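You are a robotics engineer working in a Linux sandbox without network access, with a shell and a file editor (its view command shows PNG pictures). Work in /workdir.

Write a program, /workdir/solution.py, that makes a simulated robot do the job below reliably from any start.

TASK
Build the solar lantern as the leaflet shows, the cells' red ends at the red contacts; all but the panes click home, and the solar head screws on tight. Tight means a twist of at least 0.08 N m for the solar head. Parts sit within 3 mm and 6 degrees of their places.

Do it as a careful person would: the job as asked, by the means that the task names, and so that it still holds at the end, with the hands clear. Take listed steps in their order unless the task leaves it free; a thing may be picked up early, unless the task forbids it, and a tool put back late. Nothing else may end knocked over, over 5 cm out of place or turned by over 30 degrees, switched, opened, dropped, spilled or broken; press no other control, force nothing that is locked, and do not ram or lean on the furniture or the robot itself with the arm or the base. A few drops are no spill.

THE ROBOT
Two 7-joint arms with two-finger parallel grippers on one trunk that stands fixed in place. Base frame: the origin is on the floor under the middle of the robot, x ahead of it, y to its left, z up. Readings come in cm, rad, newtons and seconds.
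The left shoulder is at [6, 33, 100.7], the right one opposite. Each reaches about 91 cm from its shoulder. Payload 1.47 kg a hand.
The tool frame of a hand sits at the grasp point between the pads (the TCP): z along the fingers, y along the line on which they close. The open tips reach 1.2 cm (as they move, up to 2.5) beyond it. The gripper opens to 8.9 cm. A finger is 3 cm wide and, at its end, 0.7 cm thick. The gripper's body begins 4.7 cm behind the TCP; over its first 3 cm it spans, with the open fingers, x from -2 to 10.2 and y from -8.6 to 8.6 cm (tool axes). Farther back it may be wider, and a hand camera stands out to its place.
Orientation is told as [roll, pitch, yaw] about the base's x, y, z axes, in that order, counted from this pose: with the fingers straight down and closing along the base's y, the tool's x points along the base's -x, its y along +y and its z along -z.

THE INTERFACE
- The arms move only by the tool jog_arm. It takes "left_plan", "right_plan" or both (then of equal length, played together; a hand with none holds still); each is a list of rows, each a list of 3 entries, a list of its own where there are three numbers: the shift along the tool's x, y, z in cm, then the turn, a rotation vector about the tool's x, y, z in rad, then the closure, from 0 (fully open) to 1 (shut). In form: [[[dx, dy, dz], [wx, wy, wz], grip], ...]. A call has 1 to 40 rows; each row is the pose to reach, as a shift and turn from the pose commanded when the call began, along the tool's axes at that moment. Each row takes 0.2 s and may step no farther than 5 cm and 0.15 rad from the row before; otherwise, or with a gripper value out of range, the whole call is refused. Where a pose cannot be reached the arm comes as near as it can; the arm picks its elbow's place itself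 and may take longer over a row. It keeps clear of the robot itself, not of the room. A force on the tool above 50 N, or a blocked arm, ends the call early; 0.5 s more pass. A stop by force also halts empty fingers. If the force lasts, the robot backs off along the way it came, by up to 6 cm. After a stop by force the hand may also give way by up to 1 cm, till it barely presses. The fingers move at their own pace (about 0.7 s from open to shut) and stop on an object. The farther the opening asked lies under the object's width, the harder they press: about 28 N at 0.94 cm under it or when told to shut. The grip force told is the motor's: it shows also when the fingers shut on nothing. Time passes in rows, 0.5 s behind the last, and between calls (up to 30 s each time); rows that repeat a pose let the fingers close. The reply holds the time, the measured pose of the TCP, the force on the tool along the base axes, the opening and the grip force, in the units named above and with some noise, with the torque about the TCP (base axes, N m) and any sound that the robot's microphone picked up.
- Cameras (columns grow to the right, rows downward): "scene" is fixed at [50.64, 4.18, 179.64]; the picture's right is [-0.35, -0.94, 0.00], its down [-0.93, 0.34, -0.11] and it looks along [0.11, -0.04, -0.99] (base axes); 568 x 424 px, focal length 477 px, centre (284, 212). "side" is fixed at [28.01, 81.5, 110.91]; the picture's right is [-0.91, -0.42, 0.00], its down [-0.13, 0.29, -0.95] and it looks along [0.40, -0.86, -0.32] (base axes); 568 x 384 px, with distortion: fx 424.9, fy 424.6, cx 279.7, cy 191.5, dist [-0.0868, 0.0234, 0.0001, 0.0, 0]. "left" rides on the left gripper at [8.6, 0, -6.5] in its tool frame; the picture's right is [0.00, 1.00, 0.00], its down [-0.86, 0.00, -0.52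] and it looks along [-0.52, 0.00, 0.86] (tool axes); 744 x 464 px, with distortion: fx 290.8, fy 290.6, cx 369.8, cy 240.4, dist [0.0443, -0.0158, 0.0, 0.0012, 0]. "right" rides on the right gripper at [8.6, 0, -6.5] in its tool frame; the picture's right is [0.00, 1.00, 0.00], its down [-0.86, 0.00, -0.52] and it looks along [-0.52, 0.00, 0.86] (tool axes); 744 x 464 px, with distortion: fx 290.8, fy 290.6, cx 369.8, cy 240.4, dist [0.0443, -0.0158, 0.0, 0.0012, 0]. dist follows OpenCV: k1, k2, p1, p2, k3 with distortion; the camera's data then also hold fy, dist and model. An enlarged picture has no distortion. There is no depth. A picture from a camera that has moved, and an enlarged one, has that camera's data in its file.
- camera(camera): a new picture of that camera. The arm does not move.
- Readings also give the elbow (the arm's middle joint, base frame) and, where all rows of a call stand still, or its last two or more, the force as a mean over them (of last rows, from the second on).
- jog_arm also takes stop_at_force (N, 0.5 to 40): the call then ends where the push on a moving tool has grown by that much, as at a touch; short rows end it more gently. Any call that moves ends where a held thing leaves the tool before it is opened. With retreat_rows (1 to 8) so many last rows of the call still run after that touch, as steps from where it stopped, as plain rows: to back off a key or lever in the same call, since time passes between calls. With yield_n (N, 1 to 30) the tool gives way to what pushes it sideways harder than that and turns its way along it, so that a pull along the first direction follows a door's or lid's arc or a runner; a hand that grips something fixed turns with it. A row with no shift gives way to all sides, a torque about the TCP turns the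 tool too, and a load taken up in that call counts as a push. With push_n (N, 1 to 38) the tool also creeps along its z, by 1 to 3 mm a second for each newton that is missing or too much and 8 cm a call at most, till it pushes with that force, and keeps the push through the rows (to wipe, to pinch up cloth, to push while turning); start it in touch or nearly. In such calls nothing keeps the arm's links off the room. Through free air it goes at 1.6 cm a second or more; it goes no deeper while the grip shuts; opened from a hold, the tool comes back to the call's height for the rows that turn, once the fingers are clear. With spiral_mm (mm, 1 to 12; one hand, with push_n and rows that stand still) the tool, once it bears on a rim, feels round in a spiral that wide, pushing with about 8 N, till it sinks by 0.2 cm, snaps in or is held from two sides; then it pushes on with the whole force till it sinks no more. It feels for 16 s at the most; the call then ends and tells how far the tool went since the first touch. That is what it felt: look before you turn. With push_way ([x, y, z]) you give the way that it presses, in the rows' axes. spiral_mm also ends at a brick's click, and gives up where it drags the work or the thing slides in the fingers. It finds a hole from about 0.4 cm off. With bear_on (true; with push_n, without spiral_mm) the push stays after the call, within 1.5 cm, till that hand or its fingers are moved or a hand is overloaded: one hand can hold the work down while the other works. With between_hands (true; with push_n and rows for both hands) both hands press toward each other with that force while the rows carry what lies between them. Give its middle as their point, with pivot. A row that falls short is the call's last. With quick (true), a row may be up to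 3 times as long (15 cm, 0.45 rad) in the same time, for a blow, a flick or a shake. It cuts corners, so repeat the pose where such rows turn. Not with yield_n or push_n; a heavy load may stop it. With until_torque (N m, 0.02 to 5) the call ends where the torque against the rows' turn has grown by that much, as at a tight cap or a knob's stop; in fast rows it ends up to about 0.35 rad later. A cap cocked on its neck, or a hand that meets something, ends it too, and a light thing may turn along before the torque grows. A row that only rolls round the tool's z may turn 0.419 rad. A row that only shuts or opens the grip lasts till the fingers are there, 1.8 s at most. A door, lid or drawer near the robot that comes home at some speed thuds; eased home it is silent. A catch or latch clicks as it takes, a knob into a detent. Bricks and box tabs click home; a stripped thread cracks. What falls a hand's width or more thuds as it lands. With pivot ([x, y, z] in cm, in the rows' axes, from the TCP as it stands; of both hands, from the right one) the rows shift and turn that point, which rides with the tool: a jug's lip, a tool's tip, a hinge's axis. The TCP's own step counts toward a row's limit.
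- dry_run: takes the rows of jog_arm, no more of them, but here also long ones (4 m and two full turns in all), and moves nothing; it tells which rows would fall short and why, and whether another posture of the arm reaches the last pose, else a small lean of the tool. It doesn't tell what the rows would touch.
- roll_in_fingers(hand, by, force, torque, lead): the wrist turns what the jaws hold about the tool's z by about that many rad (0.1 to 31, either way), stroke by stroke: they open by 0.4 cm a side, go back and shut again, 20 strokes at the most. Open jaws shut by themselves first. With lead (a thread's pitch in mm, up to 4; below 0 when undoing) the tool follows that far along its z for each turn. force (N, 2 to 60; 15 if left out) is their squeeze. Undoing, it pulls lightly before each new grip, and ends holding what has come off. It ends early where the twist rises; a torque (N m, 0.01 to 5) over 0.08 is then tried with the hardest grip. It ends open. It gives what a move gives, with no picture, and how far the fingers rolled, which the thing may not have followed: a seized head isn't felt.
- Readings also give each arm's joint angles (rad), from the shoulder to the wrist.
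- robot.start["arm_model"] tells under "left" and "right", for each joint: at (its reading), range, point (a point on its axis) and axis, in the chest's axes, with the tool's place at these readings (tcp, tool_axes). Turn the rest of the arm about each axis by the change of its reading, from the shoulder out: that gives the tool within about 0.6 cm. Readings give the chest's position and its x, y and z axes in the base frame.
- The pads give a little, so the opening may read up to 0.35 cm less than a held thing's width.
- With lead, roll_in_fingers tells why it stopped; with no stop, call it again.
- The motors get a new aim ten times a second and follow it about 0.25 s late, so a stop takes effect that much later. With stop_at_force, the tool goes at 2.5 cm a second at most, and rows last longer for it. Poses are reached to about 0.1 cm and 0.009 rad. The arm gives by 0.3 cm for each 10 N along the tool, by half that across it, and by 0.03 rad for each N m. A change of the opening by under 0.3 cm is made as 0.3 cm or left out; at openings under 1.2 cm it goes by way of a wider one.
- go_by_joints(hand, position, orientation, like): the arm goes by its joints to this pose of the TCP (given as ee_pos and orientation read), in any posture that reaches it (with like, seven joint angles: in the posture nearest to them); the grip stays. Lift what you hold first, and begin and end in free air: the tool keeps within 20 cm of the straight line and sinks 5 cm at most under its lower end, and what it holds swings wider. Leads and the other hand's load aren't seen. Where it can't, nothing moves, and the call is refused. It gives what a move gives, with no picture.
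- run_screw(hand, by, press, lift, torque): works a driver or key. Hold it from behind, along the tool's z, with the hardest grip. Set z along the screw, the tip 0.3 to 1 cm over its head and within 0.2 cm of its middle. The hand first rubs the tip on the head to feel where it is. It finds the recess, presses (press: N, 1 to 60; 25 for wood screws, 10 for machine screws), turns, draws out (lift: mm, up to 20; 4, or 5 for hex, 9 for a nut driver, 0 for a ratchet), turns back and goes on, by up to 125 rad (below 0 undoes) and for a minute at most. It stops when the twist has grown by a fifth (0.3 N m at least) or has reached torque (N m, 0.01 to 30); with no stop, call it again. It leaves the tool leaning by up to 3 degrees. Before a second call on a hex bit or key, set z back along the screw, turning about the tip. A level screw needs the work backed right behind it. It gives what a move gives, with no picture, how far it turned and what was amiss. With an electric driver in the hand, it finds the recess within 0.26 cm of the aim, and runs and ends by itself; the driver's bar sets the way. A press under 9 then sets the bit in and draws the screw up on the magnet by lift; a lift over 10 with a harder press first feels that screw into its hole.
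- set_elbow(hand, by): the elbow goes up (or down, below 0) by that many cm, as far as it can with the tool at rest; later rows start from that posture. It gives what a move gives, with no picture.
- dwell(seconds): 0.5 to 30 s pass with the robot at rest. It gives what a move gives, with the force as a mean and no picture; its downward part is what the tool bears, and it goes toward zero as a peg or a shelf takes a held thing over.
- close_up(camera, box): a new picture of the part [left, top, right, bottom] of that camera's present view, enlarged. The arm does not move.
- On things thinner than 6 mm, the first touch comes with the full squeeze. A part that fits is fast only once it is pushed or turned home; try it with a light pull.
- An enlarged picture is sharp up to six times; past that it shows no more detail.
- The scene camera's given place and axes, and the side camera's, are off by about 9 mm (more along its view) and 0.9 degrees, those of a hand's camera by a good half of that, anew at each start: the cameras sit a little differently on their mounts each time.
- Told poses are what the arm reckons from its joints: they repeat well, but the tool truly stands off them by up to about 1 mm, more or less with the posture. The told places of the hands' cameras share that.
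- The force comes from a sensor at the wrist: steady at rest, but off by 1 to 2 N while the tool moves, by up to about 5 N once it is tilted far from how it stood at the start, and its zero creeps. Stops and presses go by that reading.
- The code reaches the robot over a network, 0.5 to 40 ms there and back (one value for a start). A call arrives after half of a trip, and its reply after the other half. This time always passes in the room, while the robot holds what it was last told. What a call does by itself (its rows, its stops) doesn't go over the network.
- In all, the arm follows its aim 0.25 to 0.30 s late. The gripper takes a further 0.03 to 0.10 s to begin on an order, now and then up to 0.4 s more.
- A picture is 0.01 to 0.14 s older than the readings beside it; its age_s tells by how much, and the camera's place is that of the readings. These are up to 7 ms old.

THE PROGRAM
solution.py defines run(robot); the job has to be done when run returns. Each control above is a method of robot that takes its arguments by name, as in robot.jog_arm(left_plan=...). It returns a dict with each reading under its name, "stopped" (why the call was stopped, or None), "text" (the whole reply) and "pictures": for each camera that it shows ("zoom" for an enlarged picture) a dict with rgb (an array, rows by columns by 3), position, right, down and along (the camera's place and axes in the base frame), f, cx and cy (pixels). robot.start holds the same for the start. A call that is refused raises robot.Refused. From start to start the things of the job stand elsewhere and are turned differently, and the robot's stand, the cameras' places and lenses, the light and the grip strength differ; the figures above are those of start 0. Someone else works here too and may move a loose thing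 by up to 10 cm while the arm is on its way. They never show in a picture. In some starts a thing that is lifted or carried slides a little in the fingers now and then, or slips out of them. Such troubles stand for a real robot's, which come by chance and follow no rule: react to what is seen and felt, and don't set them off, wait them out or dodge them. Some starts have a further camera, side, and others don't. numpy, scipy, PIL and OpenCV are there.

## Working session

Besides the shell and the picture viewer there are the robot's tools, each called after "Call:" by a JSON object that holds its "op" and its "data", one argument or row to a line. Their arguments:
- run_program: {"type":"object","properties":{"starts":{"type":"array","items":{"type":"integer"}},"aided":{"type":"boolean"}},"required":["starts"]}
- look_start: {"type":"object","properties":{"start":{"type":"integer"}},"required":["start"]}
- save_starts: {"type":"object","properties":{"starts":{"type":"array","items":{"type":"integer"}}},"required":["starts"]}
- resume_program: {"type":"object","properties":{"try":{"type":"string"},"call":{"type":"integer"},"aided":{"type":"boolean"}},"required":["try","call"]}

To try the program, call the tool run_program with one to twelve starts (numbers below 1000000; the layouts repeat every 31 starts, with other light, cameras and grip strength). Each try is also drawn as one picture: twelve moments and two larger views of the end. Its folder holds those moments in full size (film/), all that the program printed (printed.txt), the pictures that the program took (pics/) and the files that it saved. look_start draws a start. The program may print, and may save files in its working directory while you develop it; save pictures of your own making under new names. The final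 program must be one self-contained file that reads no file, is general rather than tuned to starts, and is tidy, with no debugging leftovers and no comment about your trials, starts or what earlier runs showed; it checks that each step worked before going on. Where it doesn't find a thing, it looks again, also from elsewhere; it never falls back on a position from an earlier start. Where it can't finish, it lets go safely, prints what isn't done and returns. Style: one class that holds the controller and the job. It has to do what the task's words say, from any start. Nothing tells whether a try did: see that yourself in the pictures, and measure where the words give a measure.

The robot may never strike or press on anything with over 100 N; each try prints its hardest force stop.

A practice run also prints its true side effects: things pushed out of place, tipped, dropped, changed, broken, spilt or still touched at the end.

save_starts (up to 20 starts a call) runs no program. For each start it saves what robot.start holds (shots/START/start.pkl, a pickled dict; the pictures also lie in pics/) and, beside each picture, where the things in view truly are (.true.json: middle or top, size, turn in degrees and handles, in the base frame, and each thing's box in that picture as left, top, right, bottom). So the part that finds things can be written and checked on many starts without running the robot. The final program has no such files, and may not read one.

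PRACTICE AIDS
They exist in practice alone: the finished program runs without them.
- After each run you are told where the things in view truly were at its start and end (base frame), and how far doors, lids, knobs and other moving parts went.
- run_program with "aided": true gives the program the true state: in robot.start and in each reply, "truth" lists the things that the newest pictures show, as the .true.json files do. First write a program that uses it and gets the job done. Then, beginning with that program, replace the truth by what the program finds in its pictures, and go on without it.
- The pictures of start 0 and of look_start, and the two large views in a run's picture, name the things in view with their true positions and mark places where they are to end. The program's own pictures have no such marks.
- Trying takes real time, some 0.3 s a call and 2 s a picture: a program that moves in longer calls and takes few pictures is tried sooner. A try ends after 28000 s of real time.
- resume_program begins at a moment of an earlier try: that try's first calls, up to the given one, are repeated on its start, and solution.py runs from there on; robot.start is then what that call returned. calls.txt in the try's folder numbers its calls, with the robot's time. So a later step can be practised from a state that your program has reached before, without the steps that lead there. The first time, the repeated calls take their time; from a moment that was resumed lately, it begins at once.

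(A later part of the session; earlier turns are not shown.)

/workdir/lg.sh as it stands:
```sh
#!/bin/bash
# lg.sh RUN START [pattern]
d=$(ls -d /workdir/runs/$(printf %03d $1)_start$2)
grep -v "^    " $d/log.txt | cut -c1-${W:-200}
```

```bash
cd /workdir && cat src/d_see.py
```

```text
    # -------------------------------------------------------------- knowing where things are

    def add(self, kind, pose=UPRIGHT, home=None):
        self.things.append(Thing(kind, pose, home, home is not None))
        return self.things[-1]

    def lantern(self):
        return [thing for thing in self.things if thing.seat is not None]

    def in_lantern(self, thing, pose):
        """Tells whether a loose thing in that pose lies in or on the lantern."""
        return thing is not self.base and clearance(pose[None] @ thing.kind.box, self.base.pose[None] @ cuboid((-5.6, 5.6), (-5.6, 5.6), (0, 25))) < 0

    def carried_by(self, thing):
        """The thing and all that is built into it or stands in it."""
        if thing is self.base:
            return self.lantern()
        return [other for other in self.things if other is thing or other.stowed and other.home is thing]

    def update(self, thing, pose):
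        change = pose @ inverse(thing.pose)
        for member in self.carried_by(thing):
            member.pose = change @ member.pose

    def others(self, without):
        return [thing for thing in self.things if thing not in without]

    def blockers(self, around, without=()):
        """The solids of the things near a pose, which may hide it."""
        return [(thing.kind.model.solids, thing.pose) for thing in self.others(without) if np.linalg.norm((thing.pose - around)[:2, 3]) < 22]

    def model_of(self, members):
        """One wire model of several things, in the frame of the first."""
        return assembled([(member.kind.model, inverse(members[0].pose) @ member.pose) for member in members])

    def find(self, views, thing, region, floor=0.0):
        """Where in the region, that high over the table, the pictures may show a thing: scores and poses, the best first."""
        kind, members = thing.kind, self.carried_by(thing)
        model, obstacles = self.model_of(members), self.others(members + [thing.home] * (kind is CELL))
        bare = [masked(view, [(other.kind.model.corners, other.pose) for other in obstacles], 0) for view in views]
        found = []
        for rest in kind.rests:
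            lie = shift(z=self.table + floor) @ resting(kind, rest)
            reach = np.maximum(np.ptp(carry(lie, kind.model.corners), axis=0)[:2] / 8, 1.0)
            for colours, pose in likely_poses(bare, kind, lie, region, self.room + [other.pose @ other.kind.box for other in obstacles]):
                frame = pose @ inverse(lie) @ shift(z=self.table)
                pose, support = refit(views, model, pose, frame, [*reach, 0.01, 0.001, 0.001, 0.2], self.blockers(pose, members))
                self.note('    cand', kind.name, pose[:3, 3], support, colours)
                found.append((support + colours, toward_panel(views, pose) if kind is HEAD else pose))
        return sorted(found, key=lambda each: -each[0])

    def wide_view(self, hand):
        """A picture of all that the hand's camera sees, with the fingers out of the way if they are empty."""
        if self.closure[hand] > 0 and not self.holds(hand):
            self.fingers(hand, WIDEST)
        return self.look(hand)

    def peer(self, point, yaws):
        """A picture of the table round a point, by the nearer hand that is free; as a list, empty if none can be had."""
        for hand in sorted(HANDS, key=lambda hand: abs(point[1] - self.shoulder(hand)[1])):
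            with contextlib.suppress(Mishap):
                if not self.holds(hand) and self.gaze(hand, np.r_[point[:2], self.table], 36, yaws):
                    return [self.wide_view(hand)]
        return []

    def locate(self, views, thing, region, floor=0.0):
        """Puts a thing where the pictures show it, after a closer look if they leave a doubt; tells whether it was found."""
        found = self.find(views, thing, region, floor) if views else []
        sure = found[:1] if found and found[0][0] > 0.3 + max([0.8] + [score for score, _ in found[1:]]) else []
        for score, pose in found[:3]:
            if not sure and score > 0.6:
                point = (pose @ thing.kind.box)[:2, 3]
                close = self.peer(point, (PI, 2.2, -2.2))
                sure = [each for each in self.find(close, thing, (point - 5, point + 5), floor) if each[0] > 1.0] if close else []
        if sure:
            pose, turns = sure[0][1], thing.kind.turns if sure[0][1][2, 2] > 0.9 else 0
            alike = [pose @ turn(z=2 * PI * k / turns) for k in range(turns)] or [pose]
            self.update(thing, min(alike, key=lambda each: np.abs(each - thing.pose)[:3, :3].sum()))
        return bool(sure)

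    def overview(self, offset):
        """Pictures of the table, two by each hand."""
        views = []
        for hand, side in zip(HANDS, (1, -1)):
            for x, tilt in ((48, 0.3), (66, 0.6)):
                with contextlib.suppress(Mishap):
                    self.travel(hand, shift(x - abs(offset) / 2, side * (21 - offset), self.table + 33) @ turn(y=-tilt) @ turn(z=PI) @ DOWN)
                    views.append(self.wide_view(hand))
        return views

    def search(self, views, kind, floor=0.0):
        """Finds a new thing, with what stands in it, in the pictures of the table, taking more of them from elsewhere if need be."""
        thing = self.add(kind)
        for slot in kind.slots:
            self.add(kind.holds, slot, thing)
        for offset in (None, 12, -6):
            if offset is not None:
                views += self.overview(offset)
            if any(self.locate(some, thing, WORKSPACE, floor) for some in ([[view] for view in views[:-5:-1]] if kind is BASE else [views[-4:]])):
                return thing
        raise Mishap(f'the {kind.name} is not to be seen')

    def survey(self):
        """Finds the base, calibrates the cameras on it, then finds the room's edges and all other things."""
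        self.things = []
        views = self.overview(0)
        self.front, self.room = room_layout(views, self.table)
        self.base = self.search(views, BASE)
        self.base.seat = np.eye(4)
        self.sights = self.sight_base()
        self.calibrate(0.15)
        for view in views:
            view.pose = view.told @ self.mount_error[view.hand]
        self.front, self.room = room_layout(views, self.table)
        for kind in (ROOF, RACK, HOLDER):
            self.search(views, kind)
        cells = [self.search(views, CELL, 0.5) for _ in range(2)]
        middle = np.mean([cell.pose[:3, 3] for cell in cells], axis=0)
        rest = self.add(REST, shift(*middle[:2], self.table) @ turn(z=heading(cells[0].pose, 2)))
        for cell in cells:
            cell.home = rest
        for kind in (COVER, HEAD, CANDLE):
            self.search(views, kind)
        self.unknown = []

    def sight_base(self):
        """Looks at the base from several sides; gives for each picture the hand, its camera's told pose and the base's pose in that camera."""
        sights = []
        for hand in HANDS[::-1]:
            for yaw in (-0.7, -2.0, 2.0, 0.7):
                if self.gaze(hand, self.base.pose[:3, 3] + (0, 0, 2), 38, [yaw]):
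                    view = self.look(hand, [self.base.pose[:3, 3] + (0, 0, 2)], 10)
                    pose, support = refit([view], BASE.model, self.base.pose, self.base.pose, [1.8, 1.8, 1.2, 0.03, 0.03, 0.08])
                    if not sights:
                        pose = toward_contacts(view, pose)
                        self.base.pose = self.base.pose @ turn(z=heading(inverse(self.base.pose) @ pose))
                        pose, support = refit([view], BASE.model, pose, pose, [0.5, 0.5, 0.5, 0.03, 0.03, 0.03])
                    if support > 0.5:
                        sights.append((hand, view.told, inverse(view.pose) @ pose))
        if min(sum(sight[0] == hand for sight in sights) for hand in HANDS) < 2:
            raise Mishap('the base is not seen well enough to calibrate the cameras')
        return sights

    def calibrate(self, doubt):
        """Works out how the cameras sit, where the base is and how high the table, which is known within the doubt."""
        guess = shift(*self.base.pose[:2, 3], self.table) @ turn(z=heading(self.base.pose))

        def misfit(values):
            errors, base = dict(zip(HANDS, values[:12].reshape(2, 6))), guess @ step(values[12:])
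            return np.concatenate([six_of(inverse(base) @ told @ step(errors[hand]) @ seen) / (0.04, 0.04, 0.05, 0.005, 0.005, 0.003)
                                   for hand, told, seen in self.sights] +
                                  [error / (0.5, 0.5, 0.5, 0.01, 0.01, 0.01) for error in errors.values()] +
                                  [values[14:17] / (doubt, 0.002, 0.002)])

        values = optimize.least_squares(misfit, optimize.least_squares(misfit, np.zeros(18)).x, loss='soft_l1').x
        self.mount_error = dict(zip(HANDS, map(step, values[:12].reshape(2, 6))))
        self.base.pose = guess @ step(values[12:] * (1, 1, 1, 0, 0, 1))
        self.table = self.base.pose[2, 3]

    def feel_table(self):
        """Touches a free spot of the table with the finger tips, and corrects the cameras and all heights by what it feels."""
        spots, inland, reach = self.table_spots()
        space = np.minimum(distance_from([*self.room, *self.boxes()], spots), inland)
        poses = [shift(*spots[k], self.table + tip_depth(0)) @ turn(z=yaw) @ DOWN
                 for k in np.argsort(0.1 * np.abs(reach['left'] - 50) - np.minimum(space, 5))[:100] for yaw in (PI, 2, -2)]
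        obstacles = self.obstacles('left')
        pose = next((pose for pose in poses if self.strain('left', pose, HOVER, 0, obstacles) < 1.5), poses[0])
        self.fingers('left', 0)
        self.travel('left', shift(z=HOVER) @ pose)
        self.move('left', shift(z=1.2) @ pose, 0.5, stop_at_force=5)
        if not self.glide('left', shift(z=-1.2) @ pose, 0.1, stop_at_force=2.5):
            raise Mishap('the table is not felt where it was seen')
        change = self.tool('left')[2, 3] - pose[2, 3]
        self.table += change
        for thing in self.things:
            thing.pose = shift(z=change) @ thing.pose
        self.calibrate(0.003)
        self.note('  TABLE', change, self.table, *[six_of(e) * [1, 1, 1, 100, 100, 100] for e in self.mount_error.values()], self.base.pose[:3, 3])
        self.rise('left', HOVER)

    def fit(self, view, thing, spread, least=0.45):
        """The pose of a thing, with what is built into it, near where it should be; None if it is not there.

        A fallen post may turn out to lie the other way round.
        """
        members = self.lantern() if thing is self.base else [thing]
        centre = (thing.pose @ thing.kind.box)[:3, 3]
        frame = thing.pose if abs(thing.pose[2, 2]) > 0.9 else shift(*centre) @ turn(z=heading(thing.pose, 2))
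        model, blockers = self.model_of(members), self.blockers(thing.pose, members)
        pose, support = refit([view], model, thing.pose, frame, spread, blockers)
        if thing.kind is POST and not thing.stowed:
            swapped, borne_out = refit([view], model, thing.pose @ end_for_end(POST), frame, spread, blockers)
            if borne_out > support + 0.06:
                pose, support = swapped, borne_out
        return pose if support > least else None

    def confirm(self, view, thing, spread):
        """Updates a thing's pose from a picture; it counts as lost if it is not there."""
        pose = self.fit(view, thing, spread)
        if pose is None:
            self.lost = thing
            raise Mishap(f'the {thing.kind.name} is not where it was')
        self.update(thing, pose)

    def shows_lantern(self, view):
        """Tells whether enough of the lantern is in sight to judge by; the roof can hide nearly all of it."""
        members = self.lantern()
        blockers = self.blockers(self.base.pose, members) + view.blockers
        return len(seen_edges(view, self.model_of(members), self.base.pose, blockers)) > 40

    def look_at_load(self, *others):
        hand, load = self.active, self.load
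        self.update(load, self.tool(hand) @ load.grip)
        return self.look(hand, self.outline(load, *others), 1.2)

    def pinches(self, width):
        """Tells whether the opening fits a part of that width."""
        return -min(0.45, width - 0.08) < self.opening(self.active) - width < 0.25

    def check_grip(self, slipping=False):
        """A part that no longer sits between the pads is lost, somewhere under the hand; if it still hangs there, it is put down."""
        load = self.load
        if slipping or not self.pinches(load.hold.width):
            self.update(load, self.tool(self.active) @ load.grip)
            if self.opening(self.active) > 0.04:
                self.put_down()
            self.update(load, shift(z=self.table - self.outline(load)[:, 2].min()) @ load.pose)
            self.load, self.lost = None, load
            raise Mishap(f'the {load.kind.name} has slipped in the hand')

    def confirm_load(self, views):
        """Fits the part in the hand, which may have slid between the pads or left them.

        Across the pads a pane shows too little of itself; there it lies where the hand's other parts were seen to lie.
        """
        self.check_grip()
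        load, tool = self.load, self.tool(self.active)
        frame, blockers = tool @ shift(z=tip_depth(load.hold.width) - 0.7), self.blockers(tool, self.carried_by(load))
        across = np.array([1, 0.001, 1, 0.001, 1, 0.001] if load.hold is BY_FACES else [1] * 6)
        pose, support = refit(views, load.kind.model, tool @ load.grip, frame, across * [0.1, 0.08, 0.06, 0.01, 0.005, 0.02], blockers)
        if load.hold is not BY_FACES or len(views) > 1:
            for sunk in (0, 1.9) if load.kind in (POST, PANE) else (0,):
                guess = tool @ shift(z=sunk) @ load.grip
                slid, borne_out = refit(views, load.kind.model, guess, frame, across * [1.2, 0.08, 1.2, 0.015, 0.2, 0.03], blockers)
                if borne_out > support + 0.06:
                    pose, support = slid, borne_out
        self.update(load, pose)
        load.grip = inverse(tool) @ pose
        if load.kind in (CELL, COVER, POST):
            self.pad_offsets[self.active].append(load.grip[1, 3])

    def likely_places(self, thing):
        """The free slots of a part's fixture and the seat that it was bound for; each with a spread and a name."""
        slots = thing.home.kind.slots if thing.home else ()
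        places = [(thing.home.pose @ slot, [0.15, 0.15, 0.1, 0.04, 0.04, 0.03], 'stowed') for slot in slots]
        if thing.aim is not None:
            places.append((shift(z=thing.kind.snap) @ self.base.pose @ thing.aim, [0.2, 0.2, 0.8, 0.02, 0.02, 0.02], 'on its seat'))
        filled = [other.pose[:2, 3] for other in self.others([thing]) if other.kind is thing.kind]
        return [place for place in places if all(np.linalg.norm(place[0][:2, 3] - spot) > 1 for spot in filled)]

    def inspect(self, thing, point):
        """Looks at the table round a point from three sides, and finds the thing there; tells whether it did."""
        views = [view for yaws in ((1.2, 2.0, 0.6), (-1.2, -2.0, -0.6), (PI, 2.2, -2.2)) for view in self.peer(point, yaws)]
        if views and thing is self.base and (pose := self.fit(views[-1], thing, TURNED, 0.6)) is not None:
            self.update(thing, pose)
            return True
        if len(views) < 2 or thing.kind in (BASE, HOLDER, RACK):
            return self.locate(views, thing, (point - 20, point + 20))
        if thing.kind in (POST, PANE) and self.fit(views[-1], thing.home, NUDGED) is None:
            self.locate(views, thing.home, (point - 25, point + 25))
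        return self.recognise([over_table(view, self.front, self.room) for view in views], thing, point)

    def recognise(self, views, thing, point):
        """Finds a part near a point, be it flat on the table, in a likely place or askew on other things; tells whether it did."""
        kind, found = thing.kind, []
        tumbled, filling = tumbled_poses(views, kind, self.others([thing]), np.r_[point, self.table])
        flat = [(pose, [0.01, 0.01, 0.01, 0.001, 0.001, 0.001], 'flat') for _, pose in self.find(views, thing, (point - 20, point + 20))[:2]]
        guesses = flat + [(pose, [0.5, 0.5, 0.5, 0.12, 0.12, 0.2], 'askew') for pose in tumbled]
        if kind is POST:
            guesses += [(pose @ end_for_end(POST), np.add(spread, (0, 0, 0.8, 0, 0, 0)), how) for pose, spread, how in guesses[:5]]
            tops = [shift(*carry(pose, (0, 0, 6 + 4 * pose[2, 2]))) @ turn(z=heading(pose)) for pose in tumbled[:4] if abs(pose[2, 2]) > 0.9]
            guesses += [(top @ shift(z=-10), [0.5, 0.5, 0.8, 0.01, 0.01, 0.5], 'askew') for top in tops]
        for pose, spread, how in guesses + self.likely_places(thing):
            pose, support = refit(views, kind.model, pose, pose @ shift(*kind.box[:3, 3]), spread, self.blockers(pose, [thing]))
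            possible = carry(pose, kind.model.corners)[:, 2].min() > self.table - 0.4 and clearance(pose[None] @ kind.box, np.array(self.room)) > -1
            if support > 0.5 and possible:
                likely = 0.05 * pose[2, 2] + 0.07 * (how == 'flat') if how in ('flat', 'askew') else 0.14
                found.append((support + 0.5 * filling(pose) + likely, pose, how))
            self.note('    any', kind.name, how, (pose @ kind.box)[:3, 3], pose[:3, 2], support, filling(pose))
        score, pose, how = max(found, key=lambda each: each[0], default=(0, None, None))
        if score < 0.85:
            return False
        if kind is HEAD:
            pose = toward_panel(views, pose)
        if pose[2, 2] < 0.9:
            up = sum(rest[2, :3] for rest in (UPRIGHT, *kind.rests))
            pose = max((pose @ move for move in likenesses(kind, 360)), key=lambda alike: alike[2, :3] @ up)
        thing.pose, thing.stowed, thing.askew = pose, how == 'stowed', how in ('askew', 'on its seat')
        return True

    def seek(self, thing):
        """Finds a thing that is not where it should be: near there first, then all over the table."""
        thing.stowed = False
        if self.inspect(thing, (thing.pose @ thing.kind.box)[:2, 3]):
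            return
        for offset in (0, 12):
            views = [over_table(view, self.front, self.room) for view in self.overview(offset)]
            for _, pose in self.find(views, thing, WORKSPACE)[:2]:
                if self.inspect(thing, (pose @ thing.kind.box)[:2, 3]):
                    return
        raise Mishap(f'the {thing.kind.name} is not to be seen')

    def review(self):
        """Looks over the table, and finds again whatever has left its place."""
        views = self.overview(0)
        for thing in self.others([self.load, *self.lantern()[1:]]):
            members = self.carried_by(thing)
            support = fine_fit(views, self.model_of(members), thing.pose, thing.pose, [0.1] * 3 + [0.01] * 3, self.blockers(thing.pose, members))[1]
            self.note('  review', thing.kind.name, support)
            if support < 0.4 and not thing.stowed and thing.kind is not REST:
                self.locate(views, thing, WORKSPACE, 0.25 * (thing.kind is CELL))
```

```bash
cd /workdir && ls runs/058_start14; cat runs/058_start14/printed.txt | tail -n 30; grep -n -i "stop\|force" runs/058_start14/log.txt | grep -v "stop_at_force" | head -30; head -c 1500 runs/058_start14/calls.txt
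```

```text
calls.txt
cases.pkl
film
film.png
fits.pkl
log.txt
pics
printed.txt
solution.py
states.pkl
views.pkl
world.pkl
done
577:    357 715s jog_ r [ 41.52 -38.56 109.89] F [0.3 0.2 0.2] w 8.23 g 28.1 j3 -0.56  ['the right forearm leant on something, up to 89 N', 'hardest press of base, trunk or arm so far: 88 N', 'stops so far: 1', 'stopped in row 19 (right hand): the arm was blocked (forearm on something outside); the commanded pose is now the measured one']
578:    358 718s jog_ r [ 39.98 -37.67 110.65] F [0.1 0.3 0.3] w 8.23 g 27.9 j3 -0.51  ['the right forearm leant on something, up to 76 N', 'hardest press of base, trunk or arm so far: 88 N', 'stops so far: 2', 'stopped in row 4 (right hand): the arm was blocked (forearm on something outside); the commanded pose is now the measured one']
579:    359 722s go_b l [ 37.    45.02 113.04] F [-0.5 -0.3 -0.9] w 2.25 g 0.0 j3 0.0  ['hardest press of base, trunk or arm so far: 88 N', 'stops so far: 2']
580:    360 725s jog_ r [ 48.03 -20.98 106.96] F [-0.1  0.1  0.6] w 8.23 g 27.7 j3 -0.52  ['hardest press of base, trunk or arm so far: 88 N', 'stops so far: 2']
581:    362 728s jog_ r [ 66.   -20.95 106.97] F [-0.2  0.2  0.6] w 8.23 g 28.2 j3 -0.65  ['hardest press of base, trunk or arm so far: 88 N', 'stops so far: 2']
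592:    364 739s jog_ r [ 61.07  -2.76 100.65] F [0.1 0.  1.1] w 8.23 g 27.6 j3 -0.73  ['hardest press of base, trunk or arm so far: 88 N', 'stops so far: 2']
594:    367 744s go_b l [ 49.98  11.81 109.98] F [-0.5  0.2 -0.7] w 2.25 g 0.0 j3 0.04  ['hardest press of base, trunk or arm so far: 88 N', 'stops so far: 2']
602:    370 752s jog_ r [61.29 -2.93 99.85] F [0.2 0.1 1.1] w 8.23 g 28.0 j3 -0.74  ['hardest press of base, trunk or arm so far: 88 N', 'stops so far: 2']
608:    373 756s jog_ r [61.24 -2.79 99.86] F [0.1 0.2 0.8] w 8.23 g 27.2 j3 -0.74  ['hardest press of base, trunk or arm so far: 88 N', 'stops so far: 2']
616:    377 763s jog_ r [61.25 -2.77 99.85] F [0.2 0.2 0.9] w 8.23 g 28.4 j3 -0.72  ['hardest press of base, trunk or arm so far: 88 N', 'stops so far: 2']
622:    380 767s jog_ r [61.11 -2.84 99.93] F [0.3 0.2 0.8] w 8.23 g 27.6 j3 -0.72  ['hardest press of base, trunk or arm so far: 88 N', 'stops so far: 2']
628:    383 771s jog_ r [61.08 -2.81 99.8 ] F [0.2 0.1 1. ] w 8.23 g 27.8 j3 -0.72  ['hardest press of base, trunk or arm so far: 88 N', 'stops so far: 2']
636:    387 779s jog_ r [61.06 -2.77 99.83] F [0.2 0.2 0.9] w 8.23 g 28.5 j3 -0.7  ['hardest press of base, trunk or arm so far: 88 N', 'stops so far: 2']
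642:    390 783s jog_ r [61.43 -2.85 99.89] F [0.1 0.4 0.8] w 8.23 g 28.1 j3 -0.7  ['hardest press of base, trunk or arm so far: 88 N', 'stops so far: 2']
648:    393 788s jog_ r [61.44 -2.75 99.93] F [0.2 0.3 0.9] w 8.23 g 28.2 j3 -0.69  ['hardest press of base, trunk or arm so far: 88 N', 'stops so far: 2']
654:    396 793s jog_ r [61.32 -2.84 99.82] F [0.3 0.1 1. ] w 8.23 g 27.6 j3 -0.69  ['hardest press of base, trunk or arm so far: 88 N', 'stops so far: 2']
660:    399 797s jog_ r [61.44 -2.77 99.87] F [0.2 0.1 0.7] w 8.23 g 28.4 j3 -0.69  ['hardest press of base, trunk or arm so far: 88 N', 'stops so far: 2']
663:    401 801s jog_ r [61.45 -2.8  99.86] F [0.1 0.1 0.8] w 8.23 g 27.8 j3 -0.67  ['hardest press of base, trunk or arm so far: 88 N', 'stops so far: 2']
668:    403 808s jog_ r [ 55.6  -36.98 107.3 ] F [1.1 0.5 0.4] w 8.23 g 27.4 j3 -0.86  ['hardest press of base, trunk or arm so far: 88 N', 'stops so far: 2']
669:    404 812s jog_ r [ 46.04 -39.73 108.3 ] F [0.5 0.4 0.1] w 8.23 g 27.7 j3 -0.77  ['the right forearm leant on something, up to 88 N', 'hardest press of base, trunk or arm so far: 88 N', 'stops so far: 3', 'stopped in row 13 (right hand): the arm was blocked (forearm on something outside); the commanded pose is now the measured one']
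670:    405 814s jog_ r [ 46.04 -39.67 109.66] F [0.7 0.4 0.2] w 8.23 g 27.3 j3 -0.75  ['hardest press of base, trunk or arm so far: 88 N', 'stops so far: 3']
671:    406 817s jog_ r [ 44.3  -39.1  109.87] F [0.7 0.1 0. ] w 8.23 g 27.6 j3 -0.68  ['the right forearm leant on something, up to 97 N', 'hardest press of base, trunk or arm so far: 96 N', 'stops so far: 4', 'stopped in row 4 (right hand): the arm was blocked (forearm on something outside); the commanded pose is now the measured one']
672:    407 821s go_b l [ 37.03  45.   113.03] F [-0.6 -0.9 -0.8] w 2.25 g 0.1 j3 0.0  ['hardest press of base, trunk or arm so far: 96 N', 'stops so far: 4']
673:    408 823s jog_ r [ 45.02 -33.36 109.05] F [0.6 0.2 0.1] w 8.23 g 27.8 j3 -0.62  ['the right forearm leant on something, up to 48 N', 'hardest press of base, trunk or arm so far: 96 N', 'stops so far: 5', 'stopped in row 6 (right hand): the arm was blocked (forearm on something outside); the commanded pose is now the measured one']
674:    409 827s jog_ r [ 65.99 -20.99 107.01] F [0.  0.1 0.3] w 8.23 g 27.6 j3 -0.85  ['hardest press of base, trunk or arm so far: 96 N', 'stops so far: 5']
685:    411 838s jog_ r [ 61.1   -2.78 100.7 ] F [0.3 0.3 0.9] w 8.23 g 27.7 j3 -1.2  ['hardest press of base, trunk or arm so far: 96 N', 'stops so far: 5']
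687:    414 843s go_b l [ 52.     9.55 112.51] F [-0.8 -0.3 -0.5] w 2.25 g 0.1 j3 0.04  ['hardest press of base, trunk or arm so far: 96 N', 'stops so far: 5']
695:    417 851s jog_ r [61.25 -2.83 99.89] F [0.2 0.1 0.8] w 8.23 g 27.5 j3 -1.11  ['hardest press of base, trunk or arm so far: 96 N', 'stops so far: 5']
703:    421 858s jog_ r [61.25 -2.85 99.87] F [0.4 0.2 0.8] w 8.23 g 27.8 j3 -1.11  ['hardest press of base, trunk or arm so far: 96 N', 'stops so far: 5']
709:    424 863s jog_ r [61.04 -2.77 99.95] F [0.1 0.2 1. ] w 8.23 g 27.8 j3 -1.11  ['hardest press of base, trunk or arm so far: 96 N', 'stops so far: 5']
1 4.0 s go_by_joints
2 7.9 s go_by_joints
3 7.9 s close_up
4 9.3 s go_by_joints
5 9.3 s close_up
6 11.5 s go_by_joints
7 13.1 s go_by_joints
8 13.1 s close_up
9 14.5 s go_by_joints
10 14.5 s close_up
11 21.6 s go_by_joints
12 21.6 s close_up
13 24.7 s go_by_joints
14 24.7 s close_up
15 28.3 s go_by_joints
16 28.3 s close_up
17 31.0 s go_by_joints
18 31.0 s close_up
19 35.0 s go_by_joints
20 38.9 s go_by_joints
21 38.9 s close_up
22 41.6 s go_by_joints
23 41.6 s close_up
24 45.1 s go_by_joints
25 45.1 s close_up
26 47.9 s go_by_joints
27 47.9 s close_up
28 66.2 s go_by_joints
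29 68.5 s go_by_joints
30 68.5 s close_up
31 76.8 s go_by_joints
32 78.6 s go_by_joints
33 78.6 s close_up
34 90.2 s go_by_joints
35 90.2 s close_up
36 100.5 s jog_arm
37 101.8 s go_by_joints
38 103.8 s jog_arm
39 105.7 s jog_arm
40 108.9 s jog_arm
41 110.5 s jog_arm
42 115.1 s jog_arm
43 116.3 s jog_arm
44 118.3 s go_by_joints
45 120.8 s jog_arm
46 120.8 s close_up
47 122.0 s jog_arm
48 124.2 s jog_arm
49 125.3 s jog_arm
50 126.7 s jog_arm
51 128.2 s jog_arm
52 133.2 s jog_arm
53 136.2 s jog_arm
54 136.2 s close_up
55 138.3 s jog_arm
56 141.1 s jog_arm
57 142.2 s jog_arm
58 143.6 s jog_arm
59 143.6 s close_up
60 146.0 s jog_arm
61 147.2 s jog_arm
62 149.1 s go_by_joints
63 152.4 s go_by_joints
64 153.8 s jog_arm
65 153.8 s close_up
66 155.4 s jog_arm
67 157.6 s jog_arm
68 158.9 s jog_arm
69 160.3 s jog_arm
70 161.6 s jog_arm
71 164.7 s jog_arm
72 167.5 s jog_arm
73 167.5 s close_up
74 170.6 s jog_arm
75 
```

```bash
cd /workdir && grep -E "^    [0-9]+ [0-9]+s|PICK|MISHAP" runs/058_start14/log.txt | awk '($1>=290 && $1<=364) || /PICK pane|MISHAP/' | cut -c1-110 | head -70; echo; for r in 047; do for d in runs/${r}_start*; do grep -E "^    [0-9]+ [0-9]+s" $d/log.txt | sed 's/.* j3 \(-\?[0-9.]*\).*/\1/' | awk -v d=$d 'BEGIN{m=0;n=0}{if($1>m)m=$1; if($1<n)n=$1}END{print d,n,m}'; done; done; grep -l "leant" runs/0[345]*/log.txt
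```

```text
  MISHAP INJECT ('post', 3) 0.25 [ 56.8  -18.23  99.53] call 230
  MISHAP 430.6 dropped
PICK pane right call 258 [ 68.2  -23.28  74.45] -> [62.54 -2.88 77.57] cost 1.29
  MISHAP INJECT ('pane', 0) 0.52 [ 65.18  -9.02 103.84] call 269
  MISHAP 525.1 dropped
PICK pane right call 277 [ 65.79 -12.17  74.15] -> [62.54 -2.88 77.57] cost 7.81
  MISHAP 565.7 the pane is not between the pads
    290 578s go_b r [ 61.43  -6.24 100.74] F [-0.2  0.2  0.4] w 8.88 g 0.1 j3 0.05  
    292 582s go_b r [ 69.33 -12.92 100.73] F [-0.5  0.2  0.6] w 8.88 g 0.0 j3 -0.04  
PICK pane right call 293 [ 71.01 -18.47  74.14] -> [76.61 -9.39 74.15] cost 68.22
    294 598s jog_ r [ 69.32 -12.92 100.73] F [-0.3  0.3  0.5] w 8.88 g 0.1 j3 -0.04  
    295 600s go_b r [ 68.51 -14.05  82.85] F [-0.1  0.1  0.9] w 8.88 g 0.0 j3 -0.01  
    296 602s jog_ r [ 68.39 -14.07  79.35] F [-0.2  0.4  0.7] w 8.88 g 0.0 j3 -0.01 {'stop_at_force': 8} 
    298 603s jog_ r [ 68.41 -14.09  78.8 ] F [0.  0.3 0.7] w 8.88 g 0.0 j3 -0.02  
    299 605s jog_ r [ 68.45 -14.08  75.47] F [0.1 0.3 0.6] w 8.88 g 0.0 j3 -0.01 {'stop_at_force': 5} 
    300 607s jog_ r [ 68.5  -14.09  75.55] F [0.3 0.4 3. ] w 8.23 g 27.7 j3 -0.01  
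    301 608s jog_ r [ 68.42 -14.15  79.51] F [-0.3  0.3  0.1] w 8.23 g 28.1 j3 -0.02  
    302 610s jog_ r [ 68.36 -14.19  83.  ] F [-0.1  0.3  0.2] w 8.23 g 27.4 j3 -0.02  
    303 614s jog_ r [ 73.12 -13.    83.01] F [-0.2  0.3  0.3] w 8.23 g 27.5 j3 0.28  
    304 616s jog_ r [ 73.11 -12.98  79.4 ] F [-0.2  0.4  0.3] w 8.23 g 28.0 j3 0.28 {'stop_at_force': 8} 
    306 619s jog_ r [ 72.96 -12.97  77.  ] F [-0.2  0.2  0.6] w 8.23 g 28.2 j3 0.27 {'stop_at_force': 5} 
    307 622s jog_ r [ 72.99 -12.96  75.57] F [-0.4  0.4  1.2] w 8.23 g 27.4 j3 0.27 {'stop_at_force': 3} ['sto
    308 623s jog_ r [ 72.99 -12.96  75.57] F [-0.1  0.2  0.6] w 8.88 g 0.2 j3 0.27  
    309 624s jog_ r [ 72.94 -12.97  79.58] F [-0.1  0.2  0.5] w 8.88 g 0.0 j3 0.27  
PICK pane right call 310 [76.63 -9.38 74.23] -> [62.54 -2.88 77.57] cost 22.89
    311 626s jog_ r [ 72.94 -12.97  79.55] F [-0.1  0.4  0.5] w 8.88 g 0.0 j3 0.27  
    312 627s jog_ r [ 72.87 -12.98  82.78] F [0.  0.1 0.4] w 8.88 g 0.0 j3 0.28  
    313 631s go_b r [ 68.91 -16.22  82.72] F [0.  0.2 0.6] w 8.88 g 0.1 j3 -0.03  
    314 633s jog_ r [ 70.16 -15.86  79.55] F [-0.1  0.1  1. ] w 8.88 g 0.0 j3 -0.03 {'stop_at_force': 8} 
    316 634s jog_ r [ 69.82 -16.11  78.81] F [0.  0.4 0.7] w 8.88 g 0.1 j3 -0.03  
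    317 637s jog_ r [ 69.92 -15.98  75.57] F [-0.2  0.3  0.6] w 8.88 g 0.1 j3 -0.03 {'stop_at_force': 5} 
    318 638s jog_ r [ 69.93 -16.    75.58] F [-0.1  0.1  0.8] w 8.23 g 27.9 j3 -0.03  
    319 639s jog_ r [ 69.89 -15.99  79.63] F [-0.2  0.1  0.1] w 8.23 g 27.7 j3 -0.04  
    320 640s jog_ r [ 71.16 -15.7   82.96] F [-0.3  0.4  0.1] w 8.23 g 27.9 j3 -0.04  
    321 644s jog_ r [ 68.11 -19.5   90.65] F [0.8 0.5 0.6] w 8.23 g 27.4 j3 -0.35  
    322 648s jog_ r [61.13 -2.93 99.85] F [0.2 0.3 1.1] w 8.23 g 28.0 j3 -0.43  
    324 652s go_b l [ 49.88  11.89 109.88] F [-0.6 -0.2 -0.6] w 2.25 g 0.0 j3 0.03  
    326 656s jog_ r [61.2  -2.85 99.96] F [0.  0.4 1. ] w 8.23 g 27.8 j3 -0.43  
    329 662s jog_ r [61.26 -2.81 97.47] F [0.1 0.2 2.2] w 8.23 g 27.7 j3 -0.41 {'stop_at_force': 4} ['stopped 
    330 663s jog_ r [61.32 -2.82 99.82] F [0.2 0.4 0.9] w 8.23 g 28.0 j3 -0.41  
    333 668s jog_ r [61.19 -2.81 99.92] F [0.2 0.3 1. ] w 8.23 g 27.8 j3 -0.41  
    336 674s jog_ r [61.16 -2.8  97.48] F [0.2 0.4 2. ] w 8.23 g 27.8 j3 -0.39 {'stop_at_force': 4} ['stopped 
    337 676s jog_ r [61.24 -2.84 99.9 ] F [0.1 0.2 0.7] w 8.23 g 27.6 j3 -0.39  
    340 680s jog_ r [61.02 -2.77 99.85] F [0.2 0.4 0.8] w 8.23 g 27.5 j3 -0.39  
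    343 683s jog_ r [61.06 -2.86 99.84] F [0.2 0.3 0.8] w 8.23 g 27.1 j3 -0.39  
    346 690s jog_ r [61.   -2.83 96.96] F [-0.4 -0.1  1.3] w 8.23 g 28.3 j3 -0.37 {'stop_at_force': 4} ['stopp
    347 691s jog_ r [61.06 -2.85 99.9 ] F [0.  0.4 0.8] w 8.23 g 27.6 j3 -0.38  
    350 695s jog_ r [61.42 -2.83 99.83] F [0.2 0.3 0.9] w 8.23 g 27.4 j3 -0.38  
    353 702s jog_ r [61.46 -2.82 97.46] F [0.1 0.1 2. ] w 8.23 g 27.9 j3 -0.36 {'stop_at_force': 4} ['stopped 
    354 703s jog_ r [61.4  -2.85 99.86] F [0.3 0.3 0.9] w 8.23 g 27.8 j3 -0.36  
  MISHAP 702.7 the pane does not go in
    356 710s jog_ r [ 54.35 -37.72 109.06] F [0.7 1.  0.8] w 8.23 g 28.6 j3 -0.56  
    357 715s jog_ r [ 41.52 -38.56 109.89] F [0.3 0.2 0.2] w 8.23 g 28.1 j3 -0.56  ['the right forearm leant o
    358 718s jog_ r [ 39.98 -37.67 110.65] F [0.1 0.3 0.3] w 8.23 g 27.9 j3 -0.51  ['the right forearm leant o
    359 722s go_b l [ 37.    45.02 113.04] F [-0.5 -0.3 -0.9] w 2.25 g 0.0 j3 0.0  ['hardest press of base, tr
    360 725s jog_ r [ 48.03 -20.98 106.96] F [-0.1  0.1  0.6] w 8.23 g 27.7 j3 -0.52  ['hardest press of base,
    362 728s jog_ r [ 66.   -20.95 106.97] F [-0.2  0.2  0.6] w 8.23 g 28.2 j3 -0.65  ['hardest press of base,
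PICK pane right call 363 [62.74 -2.91 90.73] -> [62.54 -2.88 77.57] cost 16.66
    364 739s jog_ r [ 61.07  -2.76 100.65] F [0.1 0.  1.1] w 8.23 g 27.6 j3 -0.73  ['hardest press of base, tr
  MISHAP 801.1 the pane does not go in
PICK pane right call 410 [62.77 -2.85 90.72] -> [62.54 -2.88 77.57] cost 16.67
  MISHAP 889.2 the pane is not in its seat
PICK pane right call 459 [62.86 -2.76 76.83] -> [63.19 -2.68 77.65] cost 1.94
PICK pane right call 481 [ 66.43 -27.44  74.48] -> [58.97 -7.47 77.68] cost 1.04
  MISHAP INJECT ('pane', 1) 0.16 [ 64.1  -18.64 103.84] call 494
  MISHAP 1021.1 dropped
PICK pane right call 502 [ 68.65 -14.06  74.  ] -> [58.97 -7.47 77.68] cost 14.49
PICK pane right call 526 [ 64.34 -31.41  74.44] -> [58.31  1.6  77.66] cost 1.09
PICK pane right call 554 [ 62.29 -35.33  74.43] -> [54.09 -3.33 77.67] cost 0.96

runs/047_start212 -0.36 0.47
runs/047_start222 -0.59 0.38
runs/047_start223 -0.12 0.71
runs/047_start224 -0.27 0.33
runs/047_start225 -0.1 0.52
runs/047_start226 -0.25 0.63
runs/047_start227 -0.32 0.37
runs/047_start228 -0.2 0.44
runs/047_start229 -0.45 0.57
runs/047_start230 -0.33 0.35
runs/047_start231 -0.24 0.7
runs/047_start232 -0.2 0.57
runs/055_start26/log.txt
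runs/058_start14/log.txt
```

View /workdir/runs/058_start14/film.png

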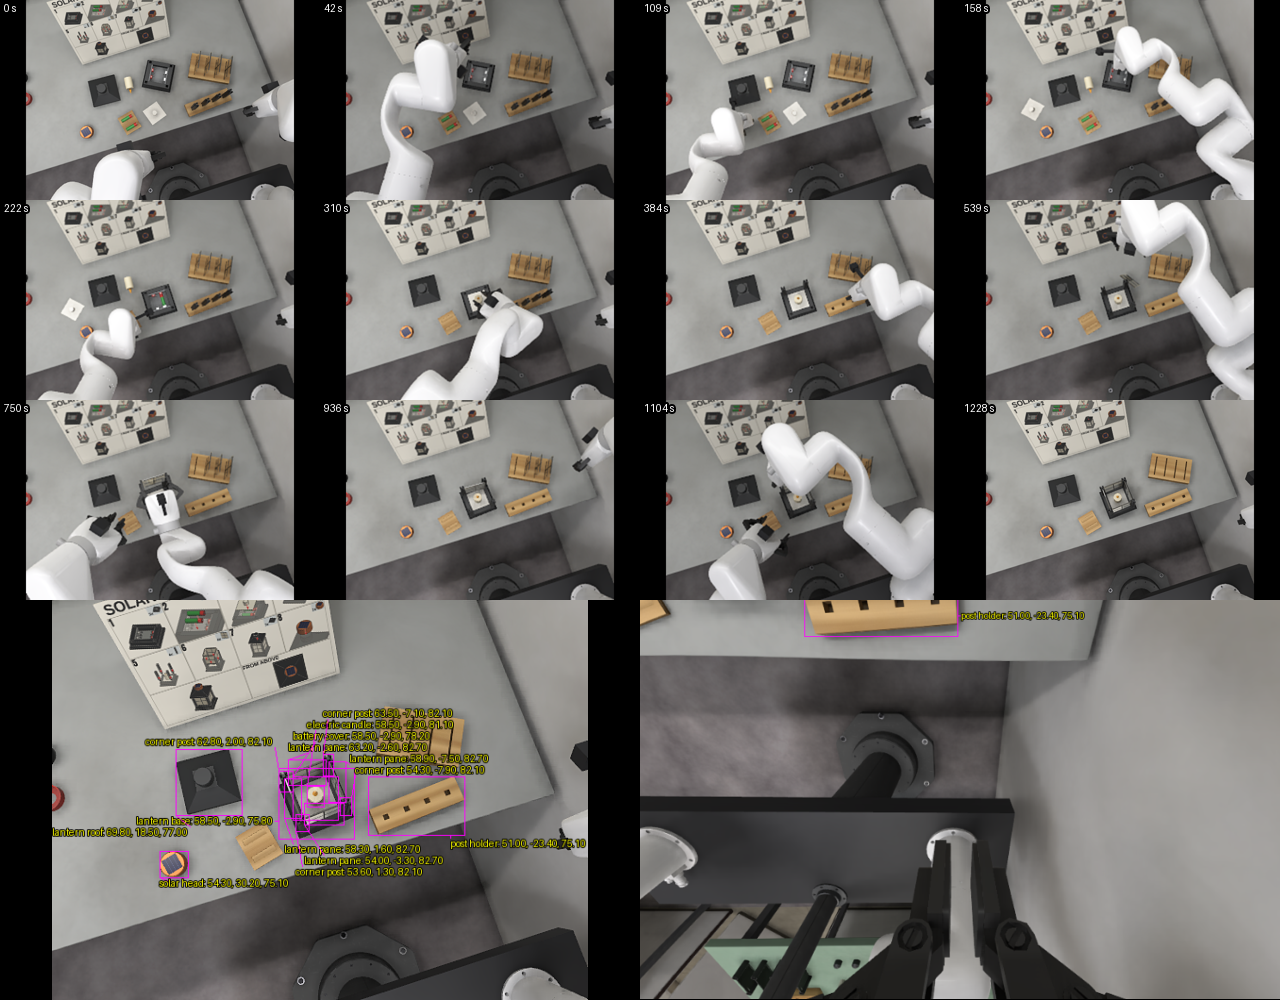

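```bash
cd /workdir && grep -n -B6 -A2 "leant" runs/055_start26/log.txt | cut -c1-260 | head -30; echo; ./lg.sh 58 4 | grep -v align | tail -n 42
```

```text
539-    review pane 0.84
540-    review pane 0.72
541-    review post holder 0.98
542-    review cell rest 0.84
543-    review solar head 0.71
544-PICK post right call 520 [53.62 -8.29 79.98] -> [53.47 -8.4  76.15] cost 4.48
545:    521 895s jog_ r [ 54.86 -14.47  94.01] F [ 0.1  0.7 -0.1] w 1.6 g 28.0 j3 1.39  ['the right forearm leant on something, up to 21 N', 'stops so far: 2, the hardest at 50 N', 'stopped in row 17 (right hand): the arm was blocked (forearm on something outs
546-  MISHAP 895.4 stopped in row 17 (right hand): the arm was blocked (forearm on something outside); the commanded pose is now the measured one
547-    522 896s jog_ r [ 54.83 -14.5   96.99] F [ 0.   0.5 -0.4] w 1.6 g 27.3 j3 1.47  ['stops so far: 2, the hardest at 50 N']

  press 20 [51.29 -6.96 87.75] heard: snap
STEP 282 fit_part post
PICK post right call 282 [ 52.08 -41.    74.62] -> [51.13  4.56 76.16] cost 1.48
  touch post [-0.15  0.    0.14]
  press 20 [51.56  4.62 87.92] heard: snap
STEP 300 fit_part pane
PICK pane right call 300 [ 64.52 -15.79  74.52] -> [60.53  0.16 77.59] cost 1.27
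  touch pane [ 0.04 -0.03 -0.07]
  placed pane [-0.    0.    0.01 -0.   -0.    0.  ]
STEP 323 fit_part pane
PICK pane right call 323 [ 64.64 -19.86  74.51] -> [55.71 -4.58 77.68] cost 1.14
  MISHAP INJECT ('pane', 1) 0.33 [ 57.7  -10.33 101.41] call 336
  MISHAP 643.3 dropped
  seek pane [ 57.64 -10.29  74.03]
  seek found [54.91 -9.93 76.24] [-0.45  0.8   0.38]  ('lantern pane', array([55. , -9.9, 76.3]))
  DRAG pane right [ 55.46 -10.92  79.33] 0.05 [-6.97 -3.93  0.  ]
  MISHAP 689.8 the pane lies so that it cannot be taken to its place
  seek pane [ 53.74 -16.    74.29]
  seek found [ 52.18 -13.44  74.14] [ 0.37 -0.93  0.  ]  ('lantern pane', array([ 52.3, -13.4,  74.1]))
PICK pane right call 358 [50.3  -8.7  74.14] -> [ 46.39 -18.61  74.18] cost 68.18
  MISHAP 731.8 the pane is not between the pads
  seek pane [50.48 -8.83 74.27]
  seek found [ 54.63 -12.83  74.15] [ 0.36 -0.93  0.  ]  ('lantern pane', array([ 54.7, -12.8,  74.1]))
PICK pane right call 374 [52.79 -8.08 74.15] -> [ 46.39 -18.61  74.18] cost 68.7
  MISHAP 772.5 the pane is not between the pads
  seek pane [52.96 -8.23 74.26]
  seek found [ 59.05 -11.55  74.1 ] [-0.31  0.95  0.  ]  ('lantern pane', array([ 59.2, -11.6,  74.1]))
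  DRAG pane right [ 63.64 -10.04  76.94] 0.05 [-11.4   -3.74   0.  ]
  MISHAP 819.7 the pane lies so that it cannot be taken to its place
  seek pane [ 54.94 -18.27  74.09]
  seek found [ 47.99 -15.24  74.16] [ 0.31 -0.95  0.  ]  ('lantern pane', array([ 48.1, -15.2,  74.1]))
PICK pane right call 404 [ 46.39 -10.4   74.15] -> [55.71 -4.58 77.68] cost 20.82
  MISHAP 861.3 the pane is not between the pads
  seek pane [ 46.25 -10.3   74.23]
  seek found [ 49.9  -14.44  74.13] [ 0.33 -0.94  0.  ]  ('lantern pane', array([ 50. , -14.5,  74.1]))
PICK pane right call 420 [48.21 -9.63 74.13] -> [55.71 -4.58 77.68] cost 20.82
  MISHAP 903.0 the pane is not between the pads
  seek pane [48.08 -9.62 74.21]
  seek found [ 54.41 -12.52  74.16] [ 0.38 -0.92  0.  ]  ('lantern pane', array([ 54.5, -12.6,  74.1]))
PICK pane right call 436 [52.47 -7.8  74.15] -> [55.71 -4.58 77.68] cost 21.17
  MISHAP 943.3 the pane is not between the pads
  MISHAP FAILED
```

```bash
cd /workdir && ./lg.sh 58 13 | grep -v align | tail -n 50; echo; ./lg.sh 58 1 | grep -v align | tail -n 36
```

```text
  press 30 [63.14  0.57 80.76] 
  press 36 [63.24  0.51 80.24] 
  touch post [-0.05  0.07 -0.16]
  press 20 [63.03  0.76 80.31] 
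  press 30 [63.23  0.65 80.25] 
  press 36 [63.26  0.61 80.2 ] 
  touch post [ 0.14  0.03 -0.16]
  press 20 [63.13  0.68 80.27] 
  press 30 [63.31  0.58 80.2 ] 
  press 36 [63.36  0.6  80.19] 
  MISHAP 856.7 the post does not go in
PICK post left call 465 [62.97 -1.9  78.69] -> [67.   22.95 74.77] cost 27.64
PICK post left call 474 [66.97 23.86 74.81] -> [62.84 -1.77 75.81] cost 8.52
  touch post [-0.04 -0.06  0.34]
  press 20 [63.09  0.37 86.26] 
  press 30 [63.25  0.2  86.14] 
  press 36 [63.28  0.15 85.35] 
  touch post [-0.02 -0.02  0.36]
  press 20 [63.1   0.37 85.35] 
  press 30 [63.26  0.26 85.25] 
  press 36 [63.49  0.21 84.61] 
  touch post [-0.01  0.05  0.43]
  press 20 [63.39  0.26 84.64] 
  press 30 [63.43  0.24 84.6 ] 
  press 36 [63.54  0.18 84.16] 
  touch post [-0.04  0.01  0.4 ]
  press 20 [63.18  0.25 84.15] 
  press 30 [63.29  0.17 84.09] 
  press 36 [63.35  0.05 83.8 ] 
  MISHAP 981.2 the post does not go in
PICK post left call 533 [63.02 -1.73 78.93] -> [63.09 -1.93 76.12] cost 4.77
  touch post [ 0.09 -0.06  0.36]
  press 20 [63.35  0.25 83.89] 
  press 30 [63.39  0.22 83.84] 
  press 36 [63.63  0.02 83.41] 
  touch post [0.   0.03 0.36]
  press 20 [63.4   0.22 83.42] 
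  press 30 [63.46  0.18 83.38] 
  press 36 [63.62  0.07 83.01] 
  touch post [0.  0.  0.3]
  press 20 [63.38  0.11 82.98] 
  press 30 [63.43  0.08 82.94] 
  press 36 [63.51  0.03 82.88] 
  touch post [-0.05 -0.06  0.37]
  press 20 [63.37  0.01 82.86] 
  press 30 [63.44 -0.01 82.84] 
  press 36 [63.47 -0.03 82.79] 
  MISHAP 1073.1 the post does not go in
  MISHAP FAILED
PICK post left call 571 [63.2  -2.08 78.44] -> [67.   22.95 74.77] cost 2.69

PICK candle right call 154 [ 65.33 -16.61  75.71] -> [55.92 -0.14 77.57] cost 9.06
  touch candle [ 0.02 -0.04  0.91]
  press 20 [56.31 -1.97 81.45] heard: snap
STEP 174 fit_part post
PICK post right call 174 [ 50.47 -12.59  74.56] -> [60.55  4.61 75.97] cost 1.1
  MISHAP INJECT ('post', 0) 0.14 [53.31 -8.57 98.28] call 186
  MISHAP 353.2 dropped
  seek post [53.25 -8.53 73.97]
  seek found [51.23 -8.19 78.48] [0.03 0.97 0.26]  ('corner post', array([51.2, -8.3, 77.9]))
  DRAG post right [55.19 -8.29 76.89] 0.05 [-4.   0.1  0. ]
  MISHAP 397.6 the post lies so that it cannot be taken to its place
  seek post [ 49.08 -13.99  76.94]
  seek found [48.49 -7.83 76.46] [-0.15  0.94 -0.29]  ('corner post', array([48.5, -7.9, 76.5]))
PICK post right call 209 [ 49.42 -13.55  78.22] -> [ 65.   -20.05  74.76] cost 46.71
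  MISHAP 438.5 the post is not between the pads
  seek post [ 49.39 -13.51  78.28]
  seek found [48.5  -7.86 76.41] [-0.13  0.95 -0.28]  ('corner post', array([48.5, -7.9, 76.5]))
PICK post right call 226 [ 49.28 -13.61  78.13] -> [ 65.   -20.05  74.76] cost 46.74
  MISHAP 480.7 the post is not between the pads
  seek post [ 49.24 -13.53  78.25]
  seek found [48.52 -7.81 76.45] [-0.1   0.96 -0.28]  ('corner post', array([48.5, -7.9, 76.5]))
PICK post right call 243 [ 49.12 -13.59  78.14] -> [ 65.   -20.05  74.76] cost 46.74
  MISHAP 523.0 the post is not between the pads
  seek post [ 49.08 -13.5   78.22]
  seek found [48.55 -7.77 76.38] [-0.05  0.96 -0.28]  ('corner post', array([48.6, -7.8, 76.5]))
PICK post right call 260 [ 48.85 -13.57  78.09] -> [ 65.   -20.05  74.76] cost 46.7
  MISHAP 565.8 the post is not between the pads
  seek post [ 48.78 -13.52  78.22]
  seek found [48.47 -7.73 76.39] [-0.06  0.96 -0.28]  ('corner post', array([48.5, -7.8, 76.4]))
PICK post right call 277 [ 48.81 -13.53  78.07] -> [ 65.   -20.05  74.76] cost 46.76
  MISHAP 607.1 the post is not between the pads
  seek post [ 48.79 -13.48  78.2 ]
  seek found [48.46 -7.67 76.38] [-0.06  0.96 -0.28]  ('corner post', array([48.5, -7.8, 76.4]))
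PICK post right call 294 [ 48.81 -13.46  78.09] -> [ 65.   -20.05  74.76] cost 46.75
  MISHAP 646.9 the post is not between the pads
  MISHAP FAILED
```

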